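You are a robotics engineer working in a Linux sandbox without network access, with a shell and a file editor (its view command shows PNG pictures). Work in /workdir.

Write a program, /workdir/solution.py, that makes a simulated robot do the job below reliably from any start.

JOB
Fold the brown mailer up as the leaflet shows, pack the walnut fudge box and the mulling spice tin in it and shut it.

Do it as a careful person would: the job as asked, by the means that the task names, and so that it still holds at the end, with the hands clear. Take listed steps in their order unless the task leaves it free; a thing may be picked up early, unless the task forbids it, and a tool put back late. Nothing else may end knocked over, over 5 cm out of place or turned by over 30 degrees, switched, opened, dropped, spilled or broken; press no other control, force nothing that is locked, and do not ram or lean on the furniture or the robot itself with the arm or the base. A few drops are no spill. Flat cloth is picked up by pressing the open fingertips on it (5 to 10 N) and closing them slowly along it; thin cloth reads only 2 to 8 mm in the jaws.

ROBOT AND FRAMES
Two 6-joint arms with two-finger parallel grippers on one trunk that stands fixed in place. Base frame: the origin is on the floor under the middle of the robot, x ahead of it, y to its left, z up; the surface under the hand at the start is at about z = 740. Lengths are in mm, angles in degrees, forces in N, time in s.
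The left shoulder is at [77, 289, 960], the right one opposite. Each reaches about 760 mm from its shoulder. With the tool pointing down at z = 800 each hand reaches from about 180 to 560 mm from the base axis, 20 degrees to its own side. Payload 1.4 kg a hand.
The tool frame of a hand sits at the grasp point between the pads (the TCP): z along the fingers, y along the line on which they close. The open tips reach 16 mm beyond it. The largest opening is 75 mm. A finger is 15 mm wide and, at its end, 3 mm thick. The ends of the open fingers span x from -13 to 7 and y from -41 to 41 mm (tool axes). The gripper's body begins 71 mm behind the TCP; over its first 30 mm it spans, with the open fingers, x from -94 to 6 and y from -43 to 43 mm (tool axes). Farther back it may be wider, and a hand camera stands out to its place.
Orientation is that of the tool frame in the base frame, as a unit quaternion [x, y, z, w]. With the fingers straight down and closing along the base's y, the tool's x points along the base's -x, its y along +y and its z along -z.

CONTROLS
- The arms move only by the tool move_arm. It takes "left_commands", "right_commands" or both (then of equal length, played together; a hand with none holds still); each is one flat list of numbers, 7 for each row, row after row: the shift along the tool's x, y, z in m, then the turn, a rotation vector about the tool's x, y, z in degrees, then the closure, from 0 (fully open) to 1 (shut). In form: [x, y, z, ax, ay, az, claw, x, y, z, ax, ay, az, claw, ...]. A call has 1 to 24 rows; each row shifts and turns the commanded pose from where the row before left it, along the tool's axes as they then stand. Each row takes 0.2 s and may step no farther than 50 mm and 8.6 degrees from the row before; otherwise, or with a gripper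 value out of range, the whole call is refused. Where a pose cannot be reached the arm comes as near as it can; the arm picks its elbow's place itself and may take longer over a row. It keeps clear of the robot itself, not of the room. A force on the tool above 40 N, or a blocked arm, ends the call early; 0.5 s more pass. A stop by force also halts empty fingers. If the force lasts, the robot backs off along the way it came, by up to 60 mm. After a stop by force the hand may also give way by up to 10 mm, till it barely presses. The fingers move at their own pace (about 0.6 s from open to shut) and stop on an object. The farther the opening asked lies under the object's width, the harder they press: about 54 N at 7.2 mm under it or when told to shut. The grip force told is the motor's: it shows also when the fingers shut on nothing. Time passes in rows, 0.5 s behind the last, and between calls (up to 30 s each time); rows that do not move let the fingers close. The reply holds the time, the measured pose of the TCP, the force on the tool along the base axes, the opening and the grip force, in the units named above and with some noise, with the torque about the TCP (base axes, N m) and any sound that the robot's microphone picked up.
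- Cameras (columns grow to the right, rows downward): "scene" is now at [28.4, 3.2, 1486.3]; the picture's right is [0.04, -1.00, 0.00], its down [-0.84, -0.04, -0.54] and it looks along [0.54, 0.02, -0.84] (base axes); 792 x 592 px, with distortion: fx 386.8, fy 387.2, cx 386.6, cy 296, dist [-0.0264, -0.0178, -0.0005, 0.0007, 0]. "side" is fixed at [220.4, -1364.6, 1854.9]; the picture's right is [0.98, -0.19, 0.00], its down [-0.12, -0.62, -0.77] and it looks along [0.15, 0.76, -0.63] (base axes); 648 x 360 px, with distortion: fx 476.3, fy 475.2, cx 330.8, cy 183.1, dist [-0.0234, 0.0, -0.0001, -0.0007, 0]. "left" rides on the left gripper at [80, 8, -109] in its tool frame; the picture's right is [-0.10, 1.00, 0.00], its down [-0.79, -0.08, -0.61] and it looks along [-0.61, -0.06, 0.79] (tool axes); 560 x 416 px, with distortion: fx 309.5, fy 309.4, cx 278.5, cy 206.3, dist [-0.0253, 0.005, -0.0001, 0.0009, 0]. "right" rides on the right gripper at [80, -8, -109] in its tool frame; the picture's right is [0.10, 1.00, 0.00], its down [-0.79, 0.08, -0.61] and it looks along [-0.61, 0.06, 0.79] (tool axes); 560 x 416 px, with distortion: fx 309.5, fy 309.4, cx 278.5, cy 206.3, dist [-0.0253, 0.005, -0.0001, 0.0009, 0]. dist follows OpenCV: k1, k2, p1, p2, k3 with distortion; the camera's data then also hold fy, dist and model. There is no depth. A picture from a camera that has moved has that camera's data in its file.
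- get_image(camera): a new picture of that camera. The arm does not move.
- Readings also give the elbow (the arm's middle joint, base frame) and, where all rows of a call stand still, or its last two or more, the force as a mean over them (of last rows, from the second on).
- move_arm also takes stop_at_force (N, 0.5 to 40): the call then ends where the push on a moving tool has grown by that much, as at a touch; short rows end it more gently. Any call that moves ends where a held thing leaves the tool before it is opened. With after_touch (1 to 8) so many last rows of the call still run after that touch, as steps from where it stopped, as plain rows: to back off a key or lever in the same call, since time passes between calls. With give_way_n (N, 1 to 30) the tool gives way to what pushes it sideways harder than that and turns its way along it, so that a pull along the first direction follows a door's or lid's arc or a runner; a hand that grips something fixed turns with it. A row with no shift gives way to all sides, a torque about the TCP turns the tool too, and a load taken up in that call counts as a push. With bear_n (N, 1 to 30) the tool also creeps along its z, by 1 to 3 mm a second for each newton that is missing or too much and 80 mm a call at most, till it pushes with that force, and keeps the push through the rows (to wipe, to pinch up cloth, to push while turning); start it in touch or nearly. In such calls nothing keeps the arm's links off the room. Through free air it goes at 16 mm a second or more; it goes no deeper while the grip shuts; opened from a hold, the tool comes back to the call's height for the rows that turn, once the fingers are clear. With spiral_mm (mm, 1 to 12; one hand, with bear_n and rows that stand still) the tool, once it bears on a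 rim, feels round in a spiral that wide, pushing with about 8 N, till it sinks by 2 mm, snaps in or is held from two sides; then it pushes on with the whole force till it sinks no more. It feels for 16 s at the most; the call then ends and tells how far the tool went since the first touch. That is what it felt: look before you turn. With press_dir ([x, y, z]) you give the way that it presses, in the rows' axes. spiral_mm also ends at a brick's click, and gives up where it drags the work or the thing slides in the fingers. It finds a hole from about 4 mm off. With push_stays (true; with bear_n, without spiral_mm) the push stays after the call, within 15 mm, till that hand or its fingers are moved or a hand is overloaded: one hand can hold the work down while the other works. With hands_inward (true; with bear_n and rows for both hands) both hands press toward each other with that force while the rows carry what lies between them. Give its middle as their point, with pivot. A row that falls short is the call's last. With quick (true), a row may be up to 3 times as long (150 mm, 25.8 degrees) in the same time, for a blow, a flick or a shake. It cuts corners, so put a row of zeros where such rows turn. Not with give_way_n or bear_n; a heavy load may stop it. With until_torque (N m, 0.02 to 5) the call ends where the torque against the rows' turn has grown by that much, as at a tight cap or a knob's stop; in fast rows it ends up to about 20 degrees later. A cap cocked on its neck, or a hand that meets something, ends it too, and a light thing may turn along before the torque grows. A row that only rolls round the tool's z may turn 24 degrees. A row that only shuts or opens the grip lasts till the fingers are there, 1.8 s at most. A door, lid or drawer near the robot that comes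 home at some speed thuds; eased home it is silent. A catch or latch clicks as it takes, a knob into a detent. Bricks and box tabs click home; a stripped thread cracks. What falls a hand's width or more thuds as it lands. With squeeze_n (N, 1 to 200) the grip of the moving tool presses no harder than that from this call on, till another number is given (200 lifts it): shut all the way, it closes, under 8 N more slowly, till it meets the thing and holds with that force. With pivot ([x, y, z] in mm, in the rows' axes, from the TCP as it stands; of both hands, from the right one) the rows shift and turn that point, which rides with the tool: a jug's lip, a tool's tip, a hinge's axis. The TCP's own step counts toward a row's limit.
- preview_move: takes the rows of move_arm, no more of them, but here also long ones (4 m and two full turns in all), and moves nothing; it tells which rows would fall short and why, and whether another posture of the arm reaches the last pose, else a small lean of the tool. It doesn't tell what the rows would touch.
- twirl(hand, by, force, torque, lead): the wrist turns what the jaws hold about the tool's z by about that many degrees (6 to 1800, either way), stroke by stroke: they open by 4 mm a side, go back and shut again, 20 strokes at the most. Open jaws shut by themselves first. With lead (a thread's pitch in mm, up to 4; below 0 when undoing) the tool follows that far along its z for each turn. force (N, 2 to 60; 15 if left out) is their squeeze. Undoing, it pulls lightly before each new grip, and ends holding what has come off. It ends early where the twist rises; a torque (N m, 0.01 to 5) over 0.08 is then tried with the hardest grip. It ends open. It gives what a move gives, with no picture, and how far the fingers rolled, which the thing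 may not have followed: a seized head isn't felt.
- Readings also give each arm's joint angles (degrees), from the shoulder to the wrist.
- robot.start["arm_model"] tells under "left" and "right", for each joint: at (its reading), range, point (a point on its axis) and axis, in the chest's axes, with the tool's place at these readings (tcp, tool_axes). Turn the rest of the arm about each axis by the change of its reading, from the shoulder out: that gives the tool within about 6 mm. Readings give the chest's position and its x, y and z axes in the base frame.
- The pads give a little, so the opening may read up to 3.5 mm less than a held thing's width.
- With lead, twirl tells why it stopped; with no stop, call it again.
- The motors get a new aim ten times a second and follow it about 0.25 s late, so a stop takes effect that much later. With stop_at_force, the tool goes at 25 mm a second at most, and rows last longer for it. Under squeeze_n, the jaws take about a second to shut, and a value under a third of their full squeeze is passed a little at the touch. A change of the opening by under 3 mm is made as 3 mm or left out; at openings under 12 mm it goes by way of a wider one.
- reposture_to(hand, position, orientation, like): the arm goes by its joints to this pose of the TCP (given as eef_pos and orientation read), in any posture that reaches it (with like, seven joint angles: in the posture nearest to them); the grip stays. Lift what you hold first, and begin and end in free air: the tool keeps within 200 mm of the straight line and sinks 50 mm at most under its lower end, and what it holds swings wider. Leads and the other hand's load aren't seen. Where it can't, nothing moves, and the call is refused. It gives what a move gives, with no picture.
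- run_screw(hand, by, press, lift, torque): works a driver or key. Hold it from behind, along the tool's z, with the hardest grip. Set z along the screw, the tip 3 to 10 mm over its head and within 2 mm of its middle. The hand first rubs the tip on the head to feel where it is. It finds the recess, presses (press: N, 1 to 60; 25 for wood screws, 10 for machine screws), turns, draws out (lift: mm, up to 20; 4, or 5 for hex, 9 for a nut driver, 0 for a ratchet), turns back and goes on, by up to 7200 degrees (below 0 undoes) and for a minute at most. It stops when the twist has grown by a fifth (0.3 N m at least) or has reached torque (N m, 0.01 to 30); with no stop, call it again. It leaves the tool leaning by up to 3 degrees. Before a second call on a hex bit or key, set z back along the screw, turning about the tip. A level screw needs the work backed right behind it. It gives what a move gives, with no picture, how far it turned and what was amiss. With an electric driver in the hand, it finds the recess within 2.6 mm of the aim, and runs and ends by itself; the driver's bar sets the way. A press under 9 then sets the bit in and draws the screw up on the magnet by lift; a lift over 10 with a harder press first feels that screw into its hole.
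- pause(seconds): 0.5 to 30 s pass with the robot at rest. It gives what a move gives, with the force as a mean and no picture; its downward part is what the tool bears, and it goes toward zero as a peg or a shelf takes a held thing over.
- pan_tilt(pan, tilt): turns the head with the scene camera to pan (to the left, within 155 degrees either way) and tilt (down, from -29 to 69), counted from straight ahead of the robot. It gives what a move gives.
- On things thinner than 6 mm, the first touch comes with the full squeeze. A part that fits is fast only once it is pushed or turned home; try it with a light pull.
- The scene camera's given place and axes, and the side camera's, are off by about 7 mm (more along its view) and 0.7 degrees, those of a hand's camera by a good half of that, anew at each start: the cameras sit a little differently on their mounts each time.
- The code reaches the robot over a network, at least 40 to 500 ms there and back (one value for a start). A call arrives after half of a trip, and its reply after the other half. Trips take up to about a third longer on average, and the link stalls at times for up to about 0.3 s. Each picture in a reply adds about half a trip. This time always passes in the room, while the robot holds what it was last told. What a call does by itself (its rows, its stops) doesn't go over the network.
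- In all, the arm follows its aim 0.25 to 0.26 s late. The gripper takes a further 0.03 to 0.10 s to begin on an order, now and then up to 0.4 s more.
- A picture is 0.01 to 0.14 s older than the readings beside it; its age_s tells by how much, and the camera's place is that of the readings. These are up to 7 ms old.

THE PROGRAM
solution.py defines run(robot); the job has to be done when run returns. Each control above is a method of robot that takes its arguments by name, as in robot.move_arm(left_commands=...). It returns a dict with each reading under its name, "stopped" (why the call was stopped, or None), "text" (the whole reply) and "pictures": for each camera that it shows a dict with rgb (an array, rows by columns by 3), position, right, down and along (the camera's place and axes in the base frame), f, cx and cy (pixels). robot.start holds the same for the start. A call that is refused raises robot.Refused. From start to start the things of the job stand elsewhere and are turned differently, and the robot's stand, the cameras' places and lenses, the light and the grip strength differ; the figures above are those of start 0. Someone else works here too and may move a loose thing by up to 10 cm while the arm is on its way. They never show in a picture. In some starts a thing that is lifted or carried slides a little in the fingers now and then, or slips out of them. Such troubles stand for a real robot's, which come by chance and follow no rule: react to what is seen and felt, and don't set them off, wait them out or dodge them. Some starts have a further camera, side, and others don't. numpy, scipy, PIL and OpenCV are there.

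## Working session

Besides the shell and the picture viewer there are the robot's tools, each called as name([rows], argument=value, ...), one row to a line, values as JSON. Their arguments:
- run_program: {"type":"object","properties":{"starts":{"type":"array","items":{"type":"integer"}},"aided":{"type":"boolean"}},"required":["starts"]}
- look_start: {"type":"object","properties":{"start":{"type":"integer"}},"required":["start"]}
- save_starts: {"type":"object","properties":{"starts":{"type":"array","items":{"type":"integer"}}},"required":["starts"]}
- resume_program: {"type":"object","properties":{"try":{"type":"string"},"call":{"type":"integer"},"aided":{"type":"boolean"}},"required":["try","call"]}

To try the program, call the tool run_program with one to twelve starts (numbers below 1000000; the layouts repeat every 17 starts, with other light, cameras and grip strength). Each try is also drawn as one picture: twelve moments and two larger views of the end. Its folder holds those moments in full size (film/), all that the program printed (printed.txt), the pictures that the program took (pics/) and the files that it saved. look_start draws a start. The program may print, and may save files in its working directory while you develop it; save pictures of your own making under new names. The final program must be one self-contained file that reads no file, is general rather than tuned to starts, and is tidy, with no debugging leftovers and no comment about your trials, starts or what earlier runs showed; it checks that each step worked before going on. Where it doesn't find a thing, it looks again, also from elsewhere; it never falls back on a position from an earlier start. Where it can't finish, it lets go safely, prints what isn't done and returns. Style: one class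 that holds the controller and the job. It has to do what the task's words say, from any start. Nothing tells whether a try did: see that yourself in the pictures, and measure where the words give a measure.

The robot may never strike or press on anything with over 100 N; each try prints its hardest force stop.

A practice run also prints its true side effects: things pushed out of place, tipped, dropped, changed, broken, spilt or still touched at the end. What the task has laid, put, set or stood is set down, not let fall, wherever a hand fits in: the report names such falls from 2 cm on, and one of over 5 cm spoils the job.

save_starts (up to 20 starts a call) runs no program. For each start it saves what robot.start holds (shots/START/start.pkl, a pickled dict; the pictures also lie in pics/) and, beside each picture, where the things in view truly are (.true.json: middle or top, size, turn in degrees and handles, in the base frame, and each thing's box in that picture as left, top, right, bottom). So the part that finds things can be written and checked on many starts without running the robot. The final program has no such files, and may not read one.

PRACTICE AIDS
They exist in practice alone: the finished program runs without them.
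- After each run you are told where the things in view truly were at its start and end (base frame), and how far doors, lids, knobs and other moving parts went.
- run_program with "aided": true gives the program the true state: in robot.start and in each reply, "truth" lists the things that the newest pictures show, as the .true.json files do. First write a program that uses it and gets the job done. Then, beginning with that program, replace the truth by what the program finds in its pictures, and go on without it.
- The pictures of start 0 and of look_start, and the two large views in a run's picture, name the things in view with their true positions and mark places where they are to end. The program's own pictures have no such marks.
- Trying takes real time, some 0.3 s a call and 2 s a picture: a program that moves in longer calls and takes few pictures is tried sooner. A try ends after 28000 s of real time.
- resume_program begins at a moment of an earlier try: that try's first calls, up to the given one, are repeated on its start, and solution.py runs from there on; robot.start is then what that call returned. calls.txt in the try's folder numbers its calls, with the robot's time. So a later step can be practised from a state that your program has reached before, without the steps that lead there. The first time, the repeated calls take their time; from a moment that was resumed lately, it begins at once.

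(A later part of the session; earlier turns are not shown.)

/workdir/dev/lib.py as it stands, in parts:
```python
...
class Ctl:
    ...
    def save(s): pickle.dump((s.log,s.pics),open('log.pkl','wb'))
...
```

```bash
cd /workdir; cat src/2_see.py
```

```text
    # ---------------------------------------------------------------- pictures

    @staticmethod
    def given_pose(picture):
        axes = np.column_stack([picture['right'], picture['down'], picture['along']])
        return pose(picture['position'], nearest_rotation(axes))

    def look(self, hand=None):
        """A picture from a hand's camera, or else the head's, with the camera's true pose."""
        name = NAME.get(hand, 'scene')
        reply = self.robot.get_image(camera=name)
        self.reply, picture = {**self.reply, **reply}, dict(reply['pictures'][name])
        if hand:
            picture['pose'] = self.where(hand) @ self.mount[hand] @ twist(self.error[hand][11:17])
        else:
            picture['pose'] = self.given_pose(picture) @ self.scene_fix
        return self.develop(picture)

    def develop(self, picture):
        """Add a picture's colours relative to the table's, and maps of how light, brown, red and pale it is."""
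        smooth = gaussian_filter(picture['rgb'].astype(np.float32), (.7, .7, 0)) + 6
        points = grid(np.arange(200, 640, 10), np.arange(-600, 601, 10), [TABLE])
        colours = np.stack([self.sample(picture, smooth[..., k], points) for k in range(3)], -1)
        colours = colours[colours[:, 1] > .6 * np.percentile(colours[colours[:, 1] > 0, 1], 80)]
        warmth = colours[:, 0] / colours[:, 1]
        red, green, blue = np.moveaxis(smooth / np.median(colours[warmth <= np.percentile(warmth, 40)], 0), -1, 0)
        picture.update(light=(red + green + blue) / 3, tint=red - blue, red=np.log(red / green) / .5,
                       brown=np.clip(np.log(red / blue) / .14 - .7, 0, 1), pale=np.log(blue) / .16)
        return picture

    @staticmethod
    def project(picture, points, camera=None):
        local = place(inverse(picture['pose'] if camera is None else camera), points)
        x, y = np.moveaxis(local[..., :2] / np.maximum(local[..., 2:], 1e-3), -1, 0)
        k1, k2, p1, p2 = picture.get('dist', [0] * 4)[:4]
        r2 = np.minimum(x * x + y * y, 2.5)
        gain = 1 + k1 * r2 + k2 * r2 * r2
        column = (x * gain + 2 * p1 * x * y + p2 * (r2 + 2 * x * x)) * picture['f'] + picture['cx']
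        row = (y * gain + p1 * (r2 + 2 * y * y) + 2 * p2 * x * y) * picture.get('fy', picture['f']) + picture['cy']
        return np.stack([column, row], -1)

    def sample(self, picture, values, points):
        """A map's values where the picture shows the points, and zero for points out of view."""
        pixels = self.project(picture, points)
        return map_coordinates(values, [pixels[..., 1], pixels[..., 0]], order=1)

    def search(self, picture, values, outline, outward, start, reach, swing, inset=0, steps=(9, 3, 1)):
        """The pose on the table, near the start, at which a map falls most across an outline, and the least fall.

        The outline has a row of points for each of its sides."""
        for step in steps:
            margin, pitch = 2 + step * .6, np.degrees(step / np.linalg.norm(outline[..., :2], axis=-1).mean())
            shifts, found = grid(*[np.arange(-(reach // step), reach // step + 1) * step] * 2, [0]), []
            for yaw in np.arange(-(swing // pitch), swing // pitch + 1) * pitch:
                at = start @ pose([0, 0, 0], rz(yaw))
                inside, outside = (
                    self.sample(picture, values, place(at, outline + outward * way) + shifts[:, None, None])
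                    for way in (-max(margin, inset), margin))
                falls = np.tanh(inside - outside).mean(-1)
                scores = falls.min(1) + falls.mean(1)
                found.append((scores.max(), pose(shifts[scores.argmax()]) @ at, falls[scores.argmax()].min()))
            _, start, fall = max(found, key=lambda entry: entry[0])
            reach, swing = step * 1.4, pitch * 1.4
        return start, fall

    def spot_thing(self, picture, thing, near, reach):
        """A thing's likeliest pose within reach of a given one, and how clearly it shows there, up to 1.

        From close by, a frame printed on it is the better mark, since the hand's shadow does not hide it."""
        outward = np.array([[[1, 0, 0]], [[-1, 0, 0]], [[0, 1, 0]], [[0, -1, 0]]])
        outline = outward + np.cross(outward, [0, 0, 1]) * np.linspace(-.75, .75, 7)[:, None]
        if thing.frame and np.linalg.norm((picture['pose'] - near)[:3, 3]) < 260:
            light = np.log(picture['light'])
            ink = maximum_filter(grey_closing(light, 7) - light, 5) / .25
            outline = outline * [thing.length / 2 - thing.frame - 3, thing.width / 2 - thing.frame - 3, 0]
            return self.search(picture, ink, outline + [0, 0, thing.height], -outward, near, reach, 45, 3, (2, 1))
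        outline = outline * [thing.length / 2, thing.width / 2, 0] + outward * (thing.height - thing.level) / 2.5
        return self.search(picture, picture[thing.look], outline + [0, 0, thing.level], outward, near, reach, 90, 13)

    def card_edges(self, picture, camera, points, outward, reach):
        """Where brown gives way to the table near each point: pixels, their normals, and which count."""
        pixels = self.project(picture, points, camera)
        across = self.project(picture, points + outward, camera) - pixels
        along = self.project(picture, points + np.cross(outward, points - camera[:3, 3]) / 300, camera) - pixels
        along /= np.linalg.norm(along, axis=1)[:, None] + 1e-9
        across -= along * (across * along).sum(1)[:, None]
        across /= np.linalg.norm(across, axis=1)[:, None] + 1e-9
        steps = np.arange(-reach - 4, reach + 4.1, .5)
        probes = pixels[:, None] + across[:, None] * steps[:, None]
        light, tint = (map_coordinates(picture[name], [probes[..., 1], probes[..., 0]], order=1, mode='nearest')
                       for name in ('light', 'tint'))
        fall = np.roll(tint, 2, 1) - np.roll(tint, -2, 1)
        sharp = fall / (np.roll(light, 4, 1) + .15)
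        sharp[:, :8] = sharp[:, -8:] = 0
        index, best = np.arange(len(points)), np.clip(sharp.argmax(1), 8, len(steps) - 9)
        before, peak, after = (sharp[index, best + k] for k in (-1, 0, 1))
        offset = steps[best] + np.clip(.25 * (before - after) / np.minimum(before - 2 * peak + after, -1e-6), -.5, .5)
        size = picture['rgb'].shape[1::-1]
        good = (place(inverse(camera), points)[:, 2] > 20) & ((pixels > 4) & (pixels < np.array(size) - 5)).all(1)
        good &= (peak > .07) & (light[index, best + 8] > .35 * light[index, best - 6]) & (light[index, best - 6] > .15)
        return pixels + across * offset[:, None], across, good

    def sight_blank(self, picture, reaches=(36, 28, 20, 12, 6, 3, 3)):
        """The camera's pose in the flat blank's frame, the weight of that fit, and its count of edge points."""
        camera = inverse(self.box) @ picture['pose']
        _, points, outward = silhouette(camera[:3, 3], {}, 4)
        for reach in reaches:
            edges, across, good = self.card_edges(picture, camera, points, outward, reach)

            def misses(x):
                pixels = self.project(picture, points[good], camera @ twist(x))
                return np.r_[((pixels - edges[good]) * across[good]).sum(1), x * np.repeat([.02, .07], 3)]

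            fit = least_squares(misses, np.zeros(6), loss='cauchy', f_scale=max(.5, reach / 6))
            camera = camera @ twist(fit.x)
        slopes = np.column_stack([(misses(step) - misses(0 * step)) / 1e-3 for step in np.eye(6) * 1e-3])
        spread = np.linalg.inv(slopes.T @ slopes) * 1.5 ** 2 + np.diag(np.repeat([.3, .09], 3) ** 2)
        matched = np.abs(fit.fun[:-6]) < 1
        return camera, np.linalg.cholesky(np.linalg.inv(spread)).T, matched.sum() * (matched.sum() > .6 * good.sum())

    def spot_mailer(self, picture, near, reach, swing):
        """The mailer's rough pose, within a reach and a swing of a given one."""
        numbers, flat, outward = silhouette(place(inverse(near), picture['pose'][:3, 3]), self.folds, 30)
        points = on_panels(self.folds, numbers, flat)
        return self.search(picture, picture['brown'], points[None], outward[None], near, reach, swing)[0]

    def fit_mailer(self, picture, box, reaches=(6, 4, 2.5, 2)):
        """The mailer's pose and folds that put its outline on the picture's edges, and the share that fits."""
        folds = dict(self.folds)
        free = [key for key in folds if key[0] in ('back', 'lid', 'tuck', 'wing')]
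        for reach in reaches:
            camera = inverse(box) @ picture['pose']
            numbers, flat, outward = silhouette(camera[:3, 3], folds, 5)
            edges, across, good = self.card_edges(picture, camera, on_panels(folds, numbers, flat), outward, reach)

            def misses(x):
                points = place(pose([*x[:2], 0], rz(x[2])),
                               on_panels({**folds, **dict(zip(free, x[3:]))}, numbers, flat))
                off = ((self.project(picture, points, camera) - edges) * across).sum(1)
                return np.r_[off[good], x[:3] / 20, (x[3:] - [self.folds[key] for key in free]) / 8]

            fit = least_squares(misses, np.r_[0, 0, 0, [folds[key] for key in free]], loss='cauchy',
                                f_scale=max(.6, reach / 4), ftol=1e-4)
            box, folds = box @ pose([*fit.x[:2], 0], rz(fit.x[2])), {**folds, **dict(zip(free, fit.x[3:]))}
        return box, folds, (np.abs(fit.fun[:good.sum()]) < 1).sum() / len(good)

    def best_folds(self, picture, choices):
        """Of several changes to the folds, the one whose panels best explain the picture's colour and shading.

        Where the picture hardly tells them apart, the first one stands."""
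        eye, swept = place(inverse(self.box), picture['pose'][:3, 3]), []
        frames = [panel_frames({**self.folds, **choice}) for choice in choices]
        for key in frames[0]:
            if not all(np.allclose(frames[0][key], other[key]) for other in frames):
                swept += [place(other[key], np.pad(panel_corners(*key), ((0, 0), (0, 1)))) for other in frames]
        swept = np.vstack(swept)
        swept = eye + (swept - eye) * (eye[2] / (eye[2] - swept[:, 2:]))
        low, high = swept.min(0) - 8, swept.max(0) + 8
        pitch = max(1.5, np.sqrt(np.prod((high - low)[:2]) / 6000))
        points = grid(np.arange(low[0], high[0], pitch), np.arange(low[1], high[1], pitch), [0])
        brown, light = (self.sample(picture, picture[name], place(self.box, points)) for name in ('brown', 'light'))
        shade, costs = np.log(light + .1), []
        for choice in choices:
            panels = panels_met(eye, points, {**self.folds, **choice})
            uneven = [np.minimum(np.abs(shade[panels == k] - np.median(shade[panels == k])), .6).sum()
                      for k in np.unique(panels[panels >= 0])]
            costs.append(np.abs(brown - (panels >= 0)).sum() + sum(uneven))
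        self.dbg_costs = np.array(costs) * pitch ** 2
        costs[0] -= 100 / pitch ** 2
        return choices[int(np.argmin(costs))]

    def peek(self, hand, target, leans=(12, 0, -15), distance=330):
        """A picture of a point from a hand's camera, taken from above and from the hand's own side."""
        for swing, lean in product((80, 55, 30, 0), leans):
            axes = rz(-swing * hand) @ ry(-lean) @ DOWN
            camera = target - axes @ ry(14) @ self.mount[hand][:3, 2] * distance
            goal = pose(camera - axes @ self.mount[hand][:3, 3], axes)
            if place(goal, HULL)[:, 0].min() > 190 and self.reaches(hand, [goal], 4):
                self.travel({hand: [Key(goal, OPEN)] * 2})
                break
        picture = self.look(hand)
        self.park([hand])
        return picture

    def views(self, target):
        """Pictures of a point, from the head first, and then from each hand in turn."""
        yield self.look()
        for hand in sorted(NAME, key=lambda hand: -hand * target[1]):
            yield self.peek(hand, target, distance=400)

    def find_blank(self):
        """Find the flat blank, and use it to correct the pose of the head's camera."""
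        for pan, tilt in (8, 60), (-20, 55), (30, 55):
            self.reply = self.robot.pan_tilt(pan=pan, tilt=tilt)
            picture = self.look()
            self.box = self.spot_mailer(picture, on_table(380, 0), 240, 75)
            camera, _, count = self.sight_blank(picture, (8, 5, 3, 3))
            if count > 200:
                self.scene_fix = inverse(self.given_pose(picture)) @ self.box @ camera
                self.bench = on_table(np.clip(380, self.box[0, 3] - 90, self.box[0, 3] + 75), 0)
                return
        raise Stuck('the blank is not in sight')

    def survey(self, *scans):
        """Find the mailer anew. Each scan lists changes to its folds, the expected one first; take the one seen."""
        for scan in scans:
            self.folds.update(scan[0])
        for picture in self.views(self.box[:3, 3]):
            before = self.box, dict(self.folds)
            for near, reach, swing in (self.box, 125, 35), (self.home, 300, 90):
                self.box = near
                for _ in range(3):
                    rough = self.spot_mailer(picture, self.box, reach, swing)
                    self.box, fitted, share = self.fit_mailer(picture, rough)
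                    folds = dict(self.folds)
                    for scan in scans:
                        self.folds.update(self.best_folds(picture, scan))
                    if folds == self.folds:
                        break
                self.dbg_survey(picture, fitted, share)
                if share > .5:
                    if self.folds['back', 0] > 30 and not any(map(self.stands, NAME)):
                        self.folds['back', 0] = fitted['back', 0] - 1
                    return
                self.box, self.folds = before[0], dict(before[1])
        raise Stuck('the mailer is not in sight')

    def refit(self):
        """Follow the small shifts that the mailer makes under the hands."""
        box, _, share = self.fit_mailer(self.look(), self.box)
        self.dbg_note(f'refit {share:.2f} shift {twist_of(inverse(self.box) @ box)[[0, 1, 5]]} {self.dbg_off(box)}')
        if share > .35:
            self.box = box

    def approach(self, ways):
        """Bring the hands near the mailer, and make sure that it has not been moved meanwhile."""
        self.travel(ways)
        picture = self.look()
        there, _, share = self.fit_mailer(picture, self.spot_mailer(picture, self.box, 125, 35), (4, 2))
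        if apart(there, self.box) > 12 and share > max(.3, self.fit_mailer(picture, self.box, (2,))[2] + .1):
            raise Stuck('the mailer has been moved')

    def share_things(self):
        """Give each thing to the hand on whose side it shows."""
        picture = self.look()
        self.cargo = max(({LEFT: FUDGE, RIGHT: TIN}, {LEFT: TIN, RIGHT: FUDGE}), key=lambda cargo: sum(
            self.spot_thing(picture, thing, on_table(410, 370 * hand), 260)[1] ** 3 for hand, thing in cargo.items()))

    def find_thing(self, hand):
        """Find a hand's thing on the table, with the head's camera or else with that hand's."""
        for target in None, (400, 350), (400, 520), (520, 300), (300, 250):
            picture = self.peek(hand, np.array([target[0], target[1] * hand, TABLE])) if target else self.look()
            at, clear = self.spot_thing(picture, self.cargo[hand], on_table(410, 370 * hand), 260)
            self.dbg_thing(hand, at, clear)
            if clear > .62:
                self.lying[hand] = at
                return
        raise Stuck(f'the {self.cargo[hand].name} is not in sight')
```

```bash
cd /workdir; cat src/7_lid.py; sed -n 60,400p src/0_head.py
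```

```text
    # ---------------------------------------------------------------- packing and shutting

    def top_key(self, hand, lift=0., down=0., forward=0.):
        """The waypoint with one fingertip on a side wall's top, and the other just outside that wall."""
        return self.fork_key(hand, -10, 94.5, 66 + lift, 36, 8, 9, (-forward, 0, down))

    def hold_top(self, hand):
        self.approach({hand: [pose([0, 60 * hand, 0]) @ self.top_key(hand, 60).pose, self.top_key(hand, 12)]})
        self.settle([hand])
        self.move({hand: [self.top_key(hand, 1), self.top_key(hand, -.5, 22)]}, 4)
        self.dbg('top', [hand])

    def leave_top(self, hand):
        self.move({hand: self.top_key(hand, 4)}, 5)
        self.move({hand: pose([0, 70 * hand, 0]) @ self.top_key(hand, 50).pose}, 25)

    @staticmethod
    def shelf(thing):
        """The height at which a thing lies in the mailer: the fudge box on the floor, and the tin on top of it."""
        return CARD + (FUDGE.height if thing is TIN else 0)

    def hand_for(self, thing):
        return LEFT if self.cargo[LEFT] is thing else RIGHT

    def pack(self, thing):
        """Set a thing down in the middle of the mailer.

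        Its front edge comes down first, because the wrist has to lean away from the upright lid."""
        hand = self.hand_for(thing)
        self.stowed.pop(thing, None)
        self.find_thing(hand)
        self.draw_near(hand)
        half, height = thing.width / 2, self.shelf(thing)
        tilted = self.box @ pose([12 - half, 0, height], ry(-15)) @ pose([half, 0, 0])
        _, grip, goal = max(((*self.grip_for(hand, [self.lying[hand], at], flip), at) for at, flip in
                             ((tilted @ pose([0, 0, 0], rz(flip - 90 * hand)), flip) for flip in (0, 180))),
                            key=lambda entry: entry[0])
        self.pick({hand: grip})

        def key(back, aside, lift):
            return self.box @ pose([-back, aside * hand, lift]) @ inverse(self.box) @ goal @ grip

        self.approach({hand: [raised(self.key[hand].pose, 15), key(35, 230, 45 - height)]})
        self.check_held()
        self.stowed[thing] = 'on its way'
        self.travel({hand: [key(33, 175, 88 - height), key(25, 0, 85 - height)]})
        self.check_held()
        self.move({hand: [key(9, 0, 35), key(2, 0, 10)]}, 12)
        self.settle([hand])
        self.move({hand: key(0, 0, -1)}, 4)
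        self.dbg('set', [hand])
        self.check_held()
        self.stowed[thing] = 'set down'
        self.hold([hand], 3, thing.width + 7)
        self.held = {}
        self.move({hand: [key(5, 0, 20), key(20, 0, 80 - height), key(35, 150, 110 - height)]}, 18)

    def packed(self, thing):
        """Whether a thing shows in the mailer and, if it has slipped from the jaws on its way there, nowhere else."""
        self.survey()
        if thing not in self.stowed:
            return False
        if self.stowed[thing] == 'on its way':
            with suppress(Stuck):
                self.find_thing(self.hand_for(thing))
                return False
        inside = raised(self.box, self.shelf(thing))
        self.dbg_thing(self.hand_for(thing), *self.spot_thing(self.look(), thing, inside, 45))
        return any(self.spot_thing(picture, thing, inside, 45)[1] > .3 for picture in self.views(inside[:3, 3]))

    def wing_key(self, hand, angle, gap=0., push=0.):
        """The waypoint with the shut fingers against a wing's outside, low down and near its end.

        The lid gives way to the push: forward at first, and backward at the end."""
        lid = self.folds['lid', 0]
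        lid = np.interp(angle, [0, 25, 55, 95, 160], [lid, lid + 7, lid + 7, lid / 2, -7])
        folds = dict(back=90, lid=lid, wing=angle)
        frame = panel_frames({('back', 0): 90, ('lid', 0): lid, ('wing', LEFT): angle})['wing', LEFT]
        axes = rz(np.interp(angle, [0, 160], [0, 45])) @ rx(-60) @ rz(-5) @ DOWN
        return self.against(hand, 'wing', folds, place(frame, [163, 126, 0]), axes, -frame[:3, 2], gap,
                            push * (1 + angle / 100))

    def fold_wing(self, hand):
        """Sweep a wing round almost to the lid, so that it stays a little more than square to it."""
        self.steady(-hand)
        start = self.wing_key(hand, -12, 11)
        outside = start._replace(pose=self.box @ pose([0, 40 * hand, 10]) @ inverse(self.box) @ start.pose)
        self.travel({hand: [outside._replace(pose=pose([-70, 40 * hand, 0]) @ outside.pose), outside]})
        self.move({hand: [start] + [self.wing_key(hand, angle, push=2.1) for angle in range(14, 155, 10)]}, 11)
        self.dbg(f'wing {self.trail(hand):.0f}', [hand])
        if self.trail(hand) > 16:
            raise Stuck('the fingers have jammed on the wing')
        self.robot.pause(seconds=7)
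        loose = [self.wing_key(hand, angle, (160 - angle) / 10) for angle in range(145, 69, -15)]
        self.move({hand: loose + [self.box @ pose([0, 60 * hand, 20]) @ inverse(self.box) @ loose[-1].pose]}, 15)
        self.dbg('loose', [hand])
        self.park([hand])
        self.let_go(-hand)

    def wing_in(self, side):
        self.survey([{('wing', side): angle} for angle in (96, -10, 20, 45, 65)], self.lid_scan())
        return self.folds['wing', side] > 75

    @staticmethod
    def lid_scan():
        return [{('lid', 0): angle} for angle in (0, -6, 6, 12, 18, 24, 30)]

    def tuck_clamp(self, roll, lid, width, back=0.):
        """The waypoint with the left hand level, and the end of the tuck flap between its jaws."""
        frame = panel_frames({('back', 0): 90, ('lid', 0): lid, ('tuck', 0): roll - lid})['tuck', 0]
        axes = ry(-roll) @ rx(-90) @ rz(-90) @ DOWN
        return Key(self.spot(LEFT, place(frame, [266 + back, 61 + back / 4, CARD / 2]), axes), width)

    def fold_tuck(self):
        """Roll the tuck flap well past square in the jaws; the lid leans back by what the wrist's range lacks."""
        self.steady(RIGHT, self.home @ pose([40, -75, 0]))
        lid = self.folds['lid', 0]
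        roll = lid + self.folds['tuck', 0]
        most = next((angle for angle in range(110, 96, -2)
                     if self.reaches(LEFT, [self.tuck_clamp(angle, -10, 0).pose], 3)), 96)
        self.travel({LEFT: [self.tuck_clamp(roll, lid, 44, back) for back in (110, 70)]})
        self.move({LEFT: self.tuck_clamp(roll, lid, 44, 42)}, 15)
        self.settle([LEFT])
        self.move({LEFT: self.tuck_clamp(roll, lid, 44)}, 10)
        self.dbg('round', [LEFT])
        self.hold([LEFT], 4, 0, squeeze_n=25)
        self.dbg('clamped', [LEFT])
        self.move({LEFT: [self.tuck_clamp(*stage, 0) for stage in np.linspace((roll, lid), (most, most - 117), 10)]}, 8)
        self.dbg(f'rolled {most}')
        self.robot.pause(seconds=8)
        self.move({LEFT: self.tuck_clamp(85, -4, 0)}, 8)
        self.move({LEFT: [self.tuck_clamp(78, -3, 20), *[self.tuck_clamp(68, -2, 40)] * 2]}, 5, squeeze_n=200)
        self.dbg('loose', [LEFT])
        self.move({LEFT: self.tuck_clamp(68, -2, 40, 60)}, 18)
        self.park([LEFT])
        self.let_go(RIGHT)

    def tuck_bent(self):
        self.survey([{('tuck', 0): angle} for angle in (66, 0, 20, 40)], self.lid_scan())
        return self.folds['tuck', 0] > 55

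    def ridge_key(self, hand, lid, tuck, tilt, push=0., press=0., radius=32, gap=0., slack=OPEN):
        """The waypoint with the front finger on the tuck flap, and the rear one on the lid or short of it."""
        frames = panel_frames({('back', 0): 90, ('lid', 0): lid, ('tuck', 0): tuck})
        front, inward = place(frames['tuck', 0], [236 + radius, -30, -gap]), frames['lid', 0][:3, 2]
        span = (place(frames['lid', 0], [200, 0, 0]) - front) @ inward / (ry(-tilt)[:, 0] @ inward)
        width = min(abs(span) + (-1 if press else slack), OPEN)
        axes = ry(-tilt) @ rx(-np.interp(lid, [0, 45], [35, 27])) @ rz(-90) @ DOWN
        goal = self.spot(hand, front, axes, [5, -width / 2, 16])
        return Key(goal, width, self.box[:3, :3] @ (-push * frames['tuck', 0][:3, 2] - press * inward))

    def lid_key(self, hand, lid, radius, tilt, force=0., gap=0.):
        """The waypoint with the rear one of the open fingers on the lid."""
        rear = place(panel_frames({('back', 0): 90, ('lid', 0): lid})['lid', 0], [122 + radius, -25, -gap])
        goal = self.spot(hand, rear, ry(-tilt) @ rx(-27) @ rz(-90) @ DOWN, [5, 25, 16])
        return Key(goal, 50, (0, 0, force))

    def tuck_in(self, hand):
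        """Bend the tuck flap toward the lid, take their ridge in the jaws, and steer it in behind the front wall."""
        def give_up(reason):
            self.rebase(hand)
            self.hold([hand], 4, OPEN)
            raise Stuck(reason)

        def go(*stages, pull, step, **options):
            way = [self.ridge_key(hand, max(lid, ajar - tuck / 12), tuck, *rest, **options)
                   for lid, tuck, *rest in stages]
            self.move({hand: way, -hand: holding._replace(force=self.box[:3, :3] @ [-pull, 0, 22])}, step)
            self.dbg(f'{stages[-1][0]}/{stages[-1][1]} {self.trail(hand):.0f}')
            if self.squeeze(hand) > 25:
                give_up('the fingers have slipped off the tuck flap')
            if self.trail(hand) > 24:
                self.folds.update({('wing', side): 70 for side in NAME})
                give_up('the wings do not go in')
            self.box = pose((place(self.where(-hand), TIP) - anchor) * [1, 0, 0]) @ box

        holding, box, anchor = self.key[-hand], self.box, place(self.where(-hand), TIP)
        ajar = min(self.folds['lid', 0], 55)
        start = self.ridge_key(hand, ajar, 66, 14, gap=12)
        self.travel({hand: [start._replace(pose=raised(start.pose, 35))]})
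        self.move({hand: start}, 11, squeeze_n=200)
        self.settle([hand])
        go((0, 67, 12), (9, 78, 8, 1.2), (18, 92, 6, 2.2), (25, 106, 6, 3), pull=1, step=8)
        go((29, 111, 6, 3.3), pull=2, step=4, slack=4)
        go((38, 113, 11, 3.3, 1.5), (48, 113, 16, 3.5, 2), pull=2, step=5)
        go((56, 114, 18, 3.7, 2.5), (63, 114, 20, 4, 3), pull=2, step=4)
        go((68, 112, 22, 3.8, 3.8), pull=2, step=4)
        go((73, 108, 19, 3, 5, 26), (77, 102, 15, 2, 6, 18), pull=1, step=3)

    def shut(self):
        """Tuck the flap in unless it is in already, and press the lid down till its crease has set."""
        for hand in NAME:
            if self.folds['wing', hand] < 75:
                self.attempt(f'fold the {NAME[hand]} wing', partial(self.fold_wing, hand), partial(self.wing_in, hand))
        lid = self.folds['lid', 0]
        self.hold_top(RIGHT)
        if lid < 68:
            self.tuck_in(LEFT)
            self.move({LEFT: [self.lid_key(LEFT, 79, 73, 6, 6), self.lid_key(LEFT, 83, 88, 2, 6)]}, 5)
        else:
            self.travel({LEFT: [self.lid_key(LEFT, lid, 92, 2, 0, gap) for gap in (70, 15)]})
        self.dbg('83')
        self.move({LEFT: [self.lid_key(LEFT, 86, 100, 0, 7), self.lid_key(LEFT, 90, 102, 0, 12, -1)]}, 5)
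        self.dbg('shut')
        if self.trail(LEFT) > 20:
            raise Stuck('the lid does not go down')
        self.leave_top(RIGHT)
        self.robot.pause(seconds=10)
        self.move({LEFT: [self.lid_key(LEFT, 90, 102, 0, 0, gap) for gap in (2, 12)]}, 4)
        self.dbg('off', [LEFT])
        self.move({LEFT: self.lid_key(LEFT, 90, 102, 0, 0, 70)}, 20)

    def is_shut(self):
        """Seen from the head, a half open lid hides within the mailer's outline; so look from the side too."""
        lids = [{('lid', 0): 90, ('tuck', 0): 90}] + [{('lid', 0): lid, ('tuck', 0): 66} for lid in range(0, 61, 10)]
        lids += [{('lid', 0): lid, ('tuck', 0): 178 - lid} for lid in (72, 78, 84)]
        self.survey(lids)
        self.folds.update(self.best_folds(self.peek(LEFT, place(self.box, [0, 0, 80]), (40, 25)), lids))
        self.dbg_note(f"lid {self.folds['lid', 0]} {((self.dbg_costs - self.dbg_costs[0]) / 1000).round(1)[[1, -3, -2, -1]]}")
        return self.folds['lid', 0] > 85

# The things to pack, the lower one first: each with its size, the map in which it stands out from
# the table, the height at which its outline shows there, and the inset of a frame printed on it.
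Thing = namedtuple('Thing', 'name length width height look level frame')
FUDGE = Thing('walnut fudge box', 110, 52, 20, 'pale', 20, 4.5)
TIN = Thing('mulling spice tin', 85, 50, 18, 'red', 12, None)

# A waypoint of a hand: its true pose, the jaws' opening, and the force that it is to bear.
Key = namedtuple('Key', 'pose width force', defaults=(None, (0, 0, 0)))


class Stuck(Exception):
    """A step that cannot be done or did not work."""


def unit(v):
    return np.asarray(v, float) / np.linalg.norm(v)


def turn(vector):
    """The rotation matrix of a rotation vector given in degrees."""
    return cv2.Rodrigues(np.radians(np.asarray(vector, float)))[0]


def turn_of(matrix):
    """The rotation vector, in degrees, of a rotation matrix."""
    if np.trace(matrix) < 2.99:
        return np.degrees(cv2.Rodrigues(np.ascontiguousarray(matrix))[0].ravel())
    return np.degrees((matrix - matrix.T)[[2, 0, 1], [1, 2, 0]] / 2)


def rx(angle):
    return turn([angle, 0, 0])


def ry(angle):
    return turn([0, angle, 0])


def rz(angle):
    return turn([0, 0, angle])


def pose(point, axes=np.eye(3)):
    matrix = np.eye(4)
    matrix[:3, :3], matrix[:3, 3] = axes, point
    return matrix


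def inverse(matrix):
    return pose(-matrix[:3, :3].T @ matrix[:3, 3], matrix[:3, :3].T)


def place(matrix, points):
    return np.asarray(points, float) @ matrix[:3, :3].T + matrix[:3, 3]


def twist(six):
    """The pose of a shift and a rotation vector."""
    return pose(six[:3], turn(six[3:]))


def twist_of(matrix):
    return np.r_[matrix[:3, 3], turn_of(matrix[:3, :3])]


def nearest_rotation(matrix):
    u, _, vt = np.linalg.svd(matrix)
    return u @ vt


def wrench(force, lever=(0, 0, 0)):
    """A force (N) with its moment (N mm) about the middle of the fingertips."""
    return np.asarray(force, float) if len(force) == 6 else np.r_[force, np.cross(lever, force)]


def on_table(x, y, yaw=0.):
    return pose([x, y, TABLE], rz(yaw))


def grid(*axes):
    return np.stack(np.meshgrid(*axes, indexing='ij'), -1).reshape(-1, len(axes))


def raised(matrix, height):
    return pose([0, 0, height]) @ matrix


def panel_frames(folds):
    """For each (panel, side) the pose that takes its flat corners to where the folds put them."""
    frames = {('floor', 0): np.eye(4)}
    for name, (parent, point, axis, _) in list(PANELS.items())[1:]:
        for side in (0,) if name in WHOLE else (LEFT, RIGHT):
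            crease = np.array([point[0], point[1] * side, CARD / 2])
            spin = turn(np.array([axis[0] * side, axis[1], 0]) * folds.get((name, side), 0))
            frames[name, side] = frames[parent, 0 if parent in WHOLE else side] @ pose(crease - spin @ crease, spin)
    return frames


def panel_corners(name, side):
    corners = np.array(PANELS[name][3], float)
    return corners * [1, side] if side else np.vstack([corners, corners[::-1] * [1, -1]])


def panels_met(eye, points, folds):
    """For each ray from the eye through a point, the number of the first panel that it meets, or -1."""
    first, nearest = np.full(len(points), -1), np.full(len(points), np.inf)
    for number, (key, frame) in enumerate(panel_frames(folds).items()):
        start, ends = place(inverse(frame), eye), place(inverse(frame), points)
        for face in 0, CARD:
            reach = (face - start[2]) / (ends[:, 2] - start[2] + 1e-9)
            met = (reach < nearest) & (eye[2] + reach * (points[:, 2] - eye[2]) > 1)
            met &= within(panel_corners(*key), start + reach[:, None] * (ends - start))
            first[met], nearest[met] = number, reach[met]
    return first


def on_panels(folds, numbers, points):
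    """Where the folds put points of the flat blank, each on the panel of its number."""
    frames = np.array(list(panel_frames(folds).values()))[numbers]
    return np.einsum('nij,nj->ni', frames[:, :3, :3], points) + frames[:, :3, 3]


def silhouette(eye, folds, spacing):
    """The mailer's outline from an eye: its points' panels, their places on the flat blank, and the way outward."""
    numbers, flat, ways = [], [], []
    for number, (key, frame) in enumerate(panel_frames(folds).items()):
        corners = panel_corners(*key)
        for a, b in zip(corners, np.roll(corners, -1, 0)):
            length = np.linalg.norm(b - a)
            for along in np.linspace(3, length - 3, int(length / spacing) + 1) if length >= 9 else []:
                for face, sign in product((0, CARD), (1, -1)):
                    numbers.append(number)
                    flat.append([*a + (b - a) * along / length, face])
                    ways.append(sign * frame[:3, :2] @ (b - a))
    numbers, flat = np.array(numbers), np.array(flat)
    points = on_panels(folds, numbers, flat)
    outward = np.cross(ways, points - eye)
    outward /= np.linalg.norm(outward, axis=1)[:, None]
    inside, beside, beyond = (panels_met(eye, points + outward * step, folds) >= 0 for step in (-.2, .2, 7))
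    keep = inside & ~beside & ~beyond & (points[:, 2] > 1)
    return numbers[keep], flat[keep], outward[keep]


def finger_surface(width):
    """Points on both fingers, in the tool's frame."""
    z = np.arange(-40., 16.5)
    low, high, thick = (np.interp(z, FINGER[:, 0], FINGER[:, k]) for k in (1, 2, 3))
    return np.vstack([np.c_[low + share * (high - low), side * (width / 2 + out * thick), z]
                      for share in (0, .5, 1) for out in (0, 1) for side in (1, -1)])


def within(corners, points):
    """Which points lie inside a convex polygon."""
    edges, offsets = np.roll(corners, -1, 0) - corners, points[:, None, :2] - corners
    sides = edges[:, 0] * offsets[..., 1] - edges[:, 1] * offsets[..., 0]
    return (sides >= 0).all(1) | (sides <= 0).all(1)


def apart(a, b):
    """How far two poses on the table differ, at 150 mm from their middles."""
    offset = twist_of(inverse(a) @ b)
    return np.linalg.norm(offset[:2]) + 150 * abs(np.radians(offset[5]))


def side_folds(side, outer, top, inner):
    return {('outer', side): outer, ('top', side): top, ('inner', side): inner}


DOWN = np.diag([-1., 1, -1])


class MailerJob:
    """The controller of the two arms and the job that they do."""
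```

```bash
cd /workdir; cat src/1_arm.py; sed -n 425,452p runs/084_start127/calls.txt | cut -c1-260
```

```text
    def __init__(self, robot):
        self.robot = robot
        self.reply = robot.start
        self.model, self.mount, self.error, self.miss = {}, {}, {}, dict.fromkeys(NAME, np.inf)
        self.command, self.key, self.joints, self.trim = {}, {}, {}, {}
        chest = np.array([0, 0, robot.start['chest position'][2]])
        for hand, name in NAME.items():
            arm = robot.start['arm_model'][name]
            self.model[hand] = dict(
                at=np.array(arm['at'], float)[JOINTS], range=np.array(arm['range'], float)[JOINTS],
                point=np.array(arm['point'], float)[JOINTS] + chest,
                axis=[unit(arm['axis'][j]) for j in JOINTS],
                tool=pose(arm['tcp'] + chest, nearest_rotation(np.array(arm['tool_axes']).T)))
            self.mount[hand] = inverse(self.reading(hand)) @ self.given_pose(robot.start['pictures'][name])
            self.error[hand] = TYPICAL.copy()
            self.rebase(hand)
        self.random = {hand: np.random.default_rng(1) for hand in NAME}
        self.scene_fix = np.eye(4)
        self.box = self.bench = self.home = on_table(370, 0)
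        self.folds = dict.fromkeys(panel_frames({}), 0.)
        self.cargo, self.lying, self.held, self.stowed, self.doubted = {}, {}, {}, {}, set()
        self.heard, self.clicked = '', set()

    # ---------------------------------------------------------------- kinematics

    def chain(self, hand, q):
        """The tool's pose as the motors would read it, with the joints' places and axes."""
        arm, matrix, points, axes = self.model[hand], np.eye(4), [], []
        for point, axis, angle in zip(arm['point'], arm['axis'], q - arm['at']):
            points.append(place(matrix, point))
            axes.append(matrix[:3, :3] @ axis)
            spin = turn(axis * angle)
            matrix = matrix @ pose(point - spin @ point, spin)
        return matrix @ arm['tool'], np.array(points), np.array(axes)

    def torques(self, hand, q, force):
        """The joints' torques (N m) from the arm's weight and from a force on the fingertips."""
        tool, points, axes = self.chain(hand, q)
        middles = [*(points[1:4] + points[2:5]) / 2, points[5], place(tool, [-35, 0, -95])]
        weights = -9.81 * np.array([0, 1.2, 1., .45, .35, .75])
        beyond = np.cumsum(weights[::-1])[::-1]
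        moments = np.cumsum((np.vstack([points[0], middles]) * weights[:, None])[::-1], 0)[::-1]
        levers = moments - points * beyond[:, None]
        weight = axes[:, 0] * levers[:, 1] - axes[:, 1] * levers[:, 0]
        load = wrench(force)
        return weight / 1000, (np.cross(axes, place(tool, TIP) - points) @ load[:3] + axes @ load[3:]) / 1000

    def sag(self, hand, q, force=(0, 0, 0)):
        """How far the links lie from the motors' angles under their load."""
        torque = sum(self.torques(hand, q, force))
        return FLEX * torque + PLAY * np.tanh(torque / .05)

    def base(self, hand, error):
        shoulder = self.model[hand]['point'][1] * [0, 0, 1]
        return pose(shoulder + error[6:9], turn([*error[9:11], 0])) @ pose(-shoulder)

    def true_pose(self, hand, q, force=(0, 0, 0)):
        error = self.error[hand]
        return self.base(hand, error) @ self.chain(hand, q + error[:6] + self.sag(hand, q, force))[0]

    def solve(self, hand, goal, q):
        """The joint angles near q at which the motors read the goal, and how far they miss it."""
        weight, limits = np.array([1, 1, 1, 3.5, 3.5, 3.5]), self.model[hand]['range']
        for _ in range(60):
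            tool, points, axes = self.chain(hand, q)
            miss = np.r_[goal[:3, 3] - tool[:3, 3], turn_of(goal[:3, :3] @ tool[:3, :3].T)] * weight
            if np.linalg.norm(miss) < .03:
                break
            jacobian = np.vstack([np.radians(np.cross(axes, tool[:3, 3] - points)).T, axes.T]) * weight[:, None]
            step = np.linalg.solve(jacobian.T @ jacobian + .008 * np.eye(6), jacobian.T @ miss)
            q = np.clip(q + step * min(1, 20 / np.abs(step).max()), limits[:, 0] - 12, limits[:, 1] + 12)
        return q, np.linalg.norm(miss)

    def motors_for(self, hand, goal, q=None, force=(0, 0, 0)):
        """The motor angles that truly bring the tool to the goal, and their least room to a limit."""
        error, limits = self.error[hand], self.model[hand]['range']
        q = np.array([20, 30, 90, 50, 90, 0.]) if q is None else q
        links, miss = self.solve(hand, inverse(self.base(hand, error)) @ goal, q + error[:6])
        q = links - error[:6]
        q = q - self.sag(hand, q, force)
        room = min((q - limits[:, 0]).min(), (limits[:, 1] - q).min(), q[2] - STRAIGHT)
        return q, room if miss < .5 else -99

    def reaches(self, hand, goals, room):
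        return all(self.motors_for(hand, goal)[1] > room for goal in goals)

    def reading(self, hand):
        name = NAME[hand]
        return pose(self.reply[name + '_eef_pos'], Rotation.from_quat(self.reply[name + '_orientation']).as_matrix())

    def motors(self, hand):
        return self.solve(hand, self.reading(hand), np.array(self.reply[NAME[hand] + '_joint angles'])[JOINTS])[0]

    def where(self, hand):
        """Where the tool truly is."""
        return self.true_pose(hand, self.motors(hand), self.key[hand].force)

    def trail(self, hand):
        """How far the fingertips are from where they were sent."""
        return np.linalg.norm(place(self.where(hand), TIP) - place(self.key[hand].pose, TIP))

    def felt(self, hand):
        return np.array(self.reply[NAME[hand] + '_ft_force'])

    def opening(self, hand):
        return self.reply[NAME[hand] + '_width']

    def squeeze(self, hand):
        return self.reply[NAME[hand] + '_grasp_force']

    # ---------------------------------------------------------------- motion

    def rebase(self, hand):
        """Go on from where the hand has got to."""
        self.command[hand], self.joints[hand], self.trim[hand] = self.reading(hand), self.motors(hand), np.zeros(6)
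        width = self.key[hand].width if hand in self.key else self.opening(hand)
        self.key[hand] = Key(self.true_pose(hand, self.joints[hand]), width)

    def play(self, rows, **options):
        """Send each hand through its rows, each a waypoint with the motor angles that reach it.

        What slips from between the jaws does not end the move; the steps feel for that themselves."""
        count, done = max(map(len, rows.values())), 0
        while done < count:
            commands = {}
            for hand, path in rows.items():
                numbers = []
                for key, q in (path + path[-1:] * count)[done:min(done + 24, count)]:
                    give = np.degrees(self.torques(hand, q, key.force)[1] / STIFFNESS)
                    limits = self.model[hand]['range']
                    aim = self.chain(hand, np.clip(q - give + self.trim[hand], limits[:, 0] + .3, limits[:, 1] - .3))[0]
                    step = twist_of(inverse(self.command[hand]) @ aim)
                    step /= max(1, np.linalg.norm(step[:3]) / 49, np.linalg.norm(step[3:]) / 8.4)
                    numbers += [*step[:3] / 1000, *step[3:], np.clip(1 - key.width / OPEN, 0, 1)]
                    self.command[hand], self.key[hand], self.joints[hand] = self.command[hand] @ twist(step), key, q
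                commands[NAME[hand] + '_commands'] = [float(number) for number in numbers]
            try:
                self.reply = self.robot.move_arm(**commands, **options)
            except self.robot.Refused as refusal:
                self.reply = {**self.reply, 'stopped': str(refusal), 'text': ''}
            text = self.reply['text']
            self.heard += ''.join(re.findall(r'heard: (.*)', text))
            if 'left the tool' in text:
                done += int(re.search(r'in row (\d+)', text)[1])
                count = max(count, done + 3)
                rows = {hand: rows.get(hand, [(self.key[hand], self.joints[hand])]) for hand in NAME}
                self.command = {hand: self.reading(hand) for hand in NAME}
            elif self.reply['stopped'] or 'out of reach' in text:
                for hand in NAME if self.reply['stopped'] else rows:
                    self.rebase(hand)
                raise Stuck(f"a move was cut short ({self.reply['stopped'] or 'out of reach'})")
            else:
                done += 24

    def rows(self, hand, keys, step, by_joints):
        """Cut the way through the waypoints into rows of about the given length."""
        path, last, q = [], self.key[hand], self.joints[hand]
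        for key in keys if isinstance(keys, list) else [keys]:
            key = key if isinstance(key, Key) else Key(key)
            key = key._replace(width=last.width if key.width is None else key.width, force=wrench(key.force))
            start, (end, room) = q, self.motors_for(hand, key.pose, q, key.force)
            if room < 0 and by_joints:
                end, room = self.motors_for(hand, key.pose, None, key.force)
            if room < 0:
                raise Stuck(f'the {NAME[hand]} hand cannot reach its goal')
            ends = place(last.pose, TIP), place(key.pose, TIP)
            lowest = min(place(at, HULL)[:, 2].min() for at in (last.pose, key.pose)) - 8
            spin = turn_of(last.pose[:3, :3].T @ key.pose[:3, :3])
            needs = [np.linalg.norm(ends[1] - ends[0]) / step, np.linalg.norm(spin) / min(6, step * .7),
                     np.abs(end - start).max() / 5 * by_joints,
                     np.linalg.norm((key.force - wrench(last.force))[:3]) / 8, 1]
            for share in np.linspace(0, 1, int(np.ceil(max(needs) - 1e-6)) + 1)[1:]:
                force = (1 - share) * wrench(last.force) + share * key.force
                if by_joints:
                    q = start + share * (end - start)
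                    while place(self.true_pose(hand, q), HULL)[:, 2].min() < lowest:
                        q[1] -= .5
                    goal = self.true_pose(hand, q)
                else:
                    axes = last.pose[:3, :3] @ turn(spin * share)
                    goal = pose(ends[0] + share * (ends[1] - ends[0]) - axes @ TIP, axes)
                q, room = self.motors_for(hand, goal, q, force)
                if room < 0:
                    raise Stuck(f'the {NAME[hand]} hand cannot follow its way')
                path.append((Key(goal, last.width + share * (key.width - last.width), force), q))
            last = key
        return path

    def move(self, ways, step=8, by_joints=False, **options):
        """Move the hands through their waypoints, in straight lines unless by_joints is set."""
        self.play({hand: self.rows(hand, keys, step, by_joints) for hand, keys in ways.items()}, **options)

    def travel(self, ways):
        """Move the hands through free air, and name their last poses outright, since rows add up to an error."""
        for hand in ways:
            self.trim[hand] = np.zeros(6)
        self.move(ways, 35, by_joints=True)
        for hand in ways:
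            aim, like = self.command[hand], self.reply[NAME[hand] + '_joint angles']
            self.dbg_drift(hand)
            with suppress(self.robot.Refused):
                self.reply = self.robot.reposture_to(hand=NAME[hand], position=aim[:3, 3].tolist(), like=list(like),
                                                     orientation=Rotation.from_matrix(aim[:3, :3]).as_quat().tolist())
            self.dbg_drift(hand, True)

    def hold(self, hands, rows=2, width=None, **options):
        """Stand still for some rows, with the jaws going to the given opening."""
        keys = {hand: self.key[hand] if width is None else self.key[hand]._replace(width=width) for hand in hands}
        self.play({hand: [(key, self.joints[hand])] * rows for hand, key in keys.items()}, **options)

    def settle(self, hands):
        """Make up for what the joints trail their command by."""
        for hand in hands:
            self.trim[hand] = np.clip(self.trim[hand] + self.joints[hand] - self.motors(hand), -3, 3)
        self.hold(hands, 1)

    def park(self, hands=(LEFT, RIGHT), width=None):
        goals = {hand: pose([280, 430 * hand, 960], DOWN) for hand in hands}
        ways = {hand: Key(goal, width) for hand, goal in goals.items()
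                if not np.allclose(goal, self.key[hand].pose, atol=.05)}
        if ways:
            self.travel(ways)

    def spot(self, side, point, axes=DOWN, tip=TIP):
        """The tool's pose with its tip at a point of the mailer, given for the left side."""
        mirror = np.diag([1., side, 1])
        axes = mirror @ axes @ mirror
        return self.box @ pose(mirror @ point - axes @ (mirror @ tip), axes)

    def against(self, side, panel, folds, point, axes, away, gap=0., force=0., width=0.):
        """The waypoint at which the fingers, drawn from a point in the direction away, just touch a panel's outside.

        The panel, the folds, the point and the directions are given for the left side."""
        key = (panel, 0 if panel in WHOLE else LEFT)
        frame = panel_frames({(name, 0 if name in WHOLE else LEFT): angle for name, angle in folds.items()})[key]
        surface = place(inverse(frame) @ pose(point - axes @ TIP, axes), finger_surface(width))
        way, shift = frame[:3, :3].T @ unit(away), 60.
        while shift > -60:
            moved = surface + way * shift
            if (moved[within(panel_corners(*key), moved), 2] > 0).any():
                break
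            shift -= .25 if shift < 20 else 1
        goal = self.spot(side, point + unit(away) * (shift + gap), axes)
        return Key(goal, width, self.box[:3, :3] @ (unit(away) * [1, side, 1]) * force)
425 768.7 s move_arm
426 772.8 s move_arm
427 773.6 s reposture_to
428 773.8 s get_image
429 776.1 s move_arm
430 777.8 s move_arm
431 778.6 s reposture_to
432 780.1 s move_arm
433 781.8 s move_arm
434 783.1 s move_arm
435 783.9 s move_arm
436 784.8 s reposture_to
437 788.8 s move_arm
438 789.7 s reposture_to
439 789.9 s get_image
440 790.6 s get_image
441 791.1 s get_image
442 794.9 s move_arm
443 795.8 s reposture_to
444 795.9 s get_image
445 797.3 s move_arm
446 799.0 s move_arm
447 800.3 s move_arm
448 801.2 s move_arm
449 802.0 s reposture_to
450 804.9 s move_arm
451 805.8 s reposture_to
452 806.0 s get_image
```

```bash
cd /workdir; python3 -c "
from PIL import Image
names=['454_scene','457_right','465_scene','476_scene','481_right','493_right']
W=Image.new('RGB',(1680,832))
for i,n in enumerate(names):
    im=Image.open(f'runs/084_start127/pics/{n}.png').convert('RGB')
    if 'scene' in n: im=im.crop((380,230,660,438)).resize((560,416),Image.LANCZOS)
    W.paste(im,(560*(i%3),416*(i//3)))
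W.save('tmp/v127.png')
"
```

```text
(no output)
```

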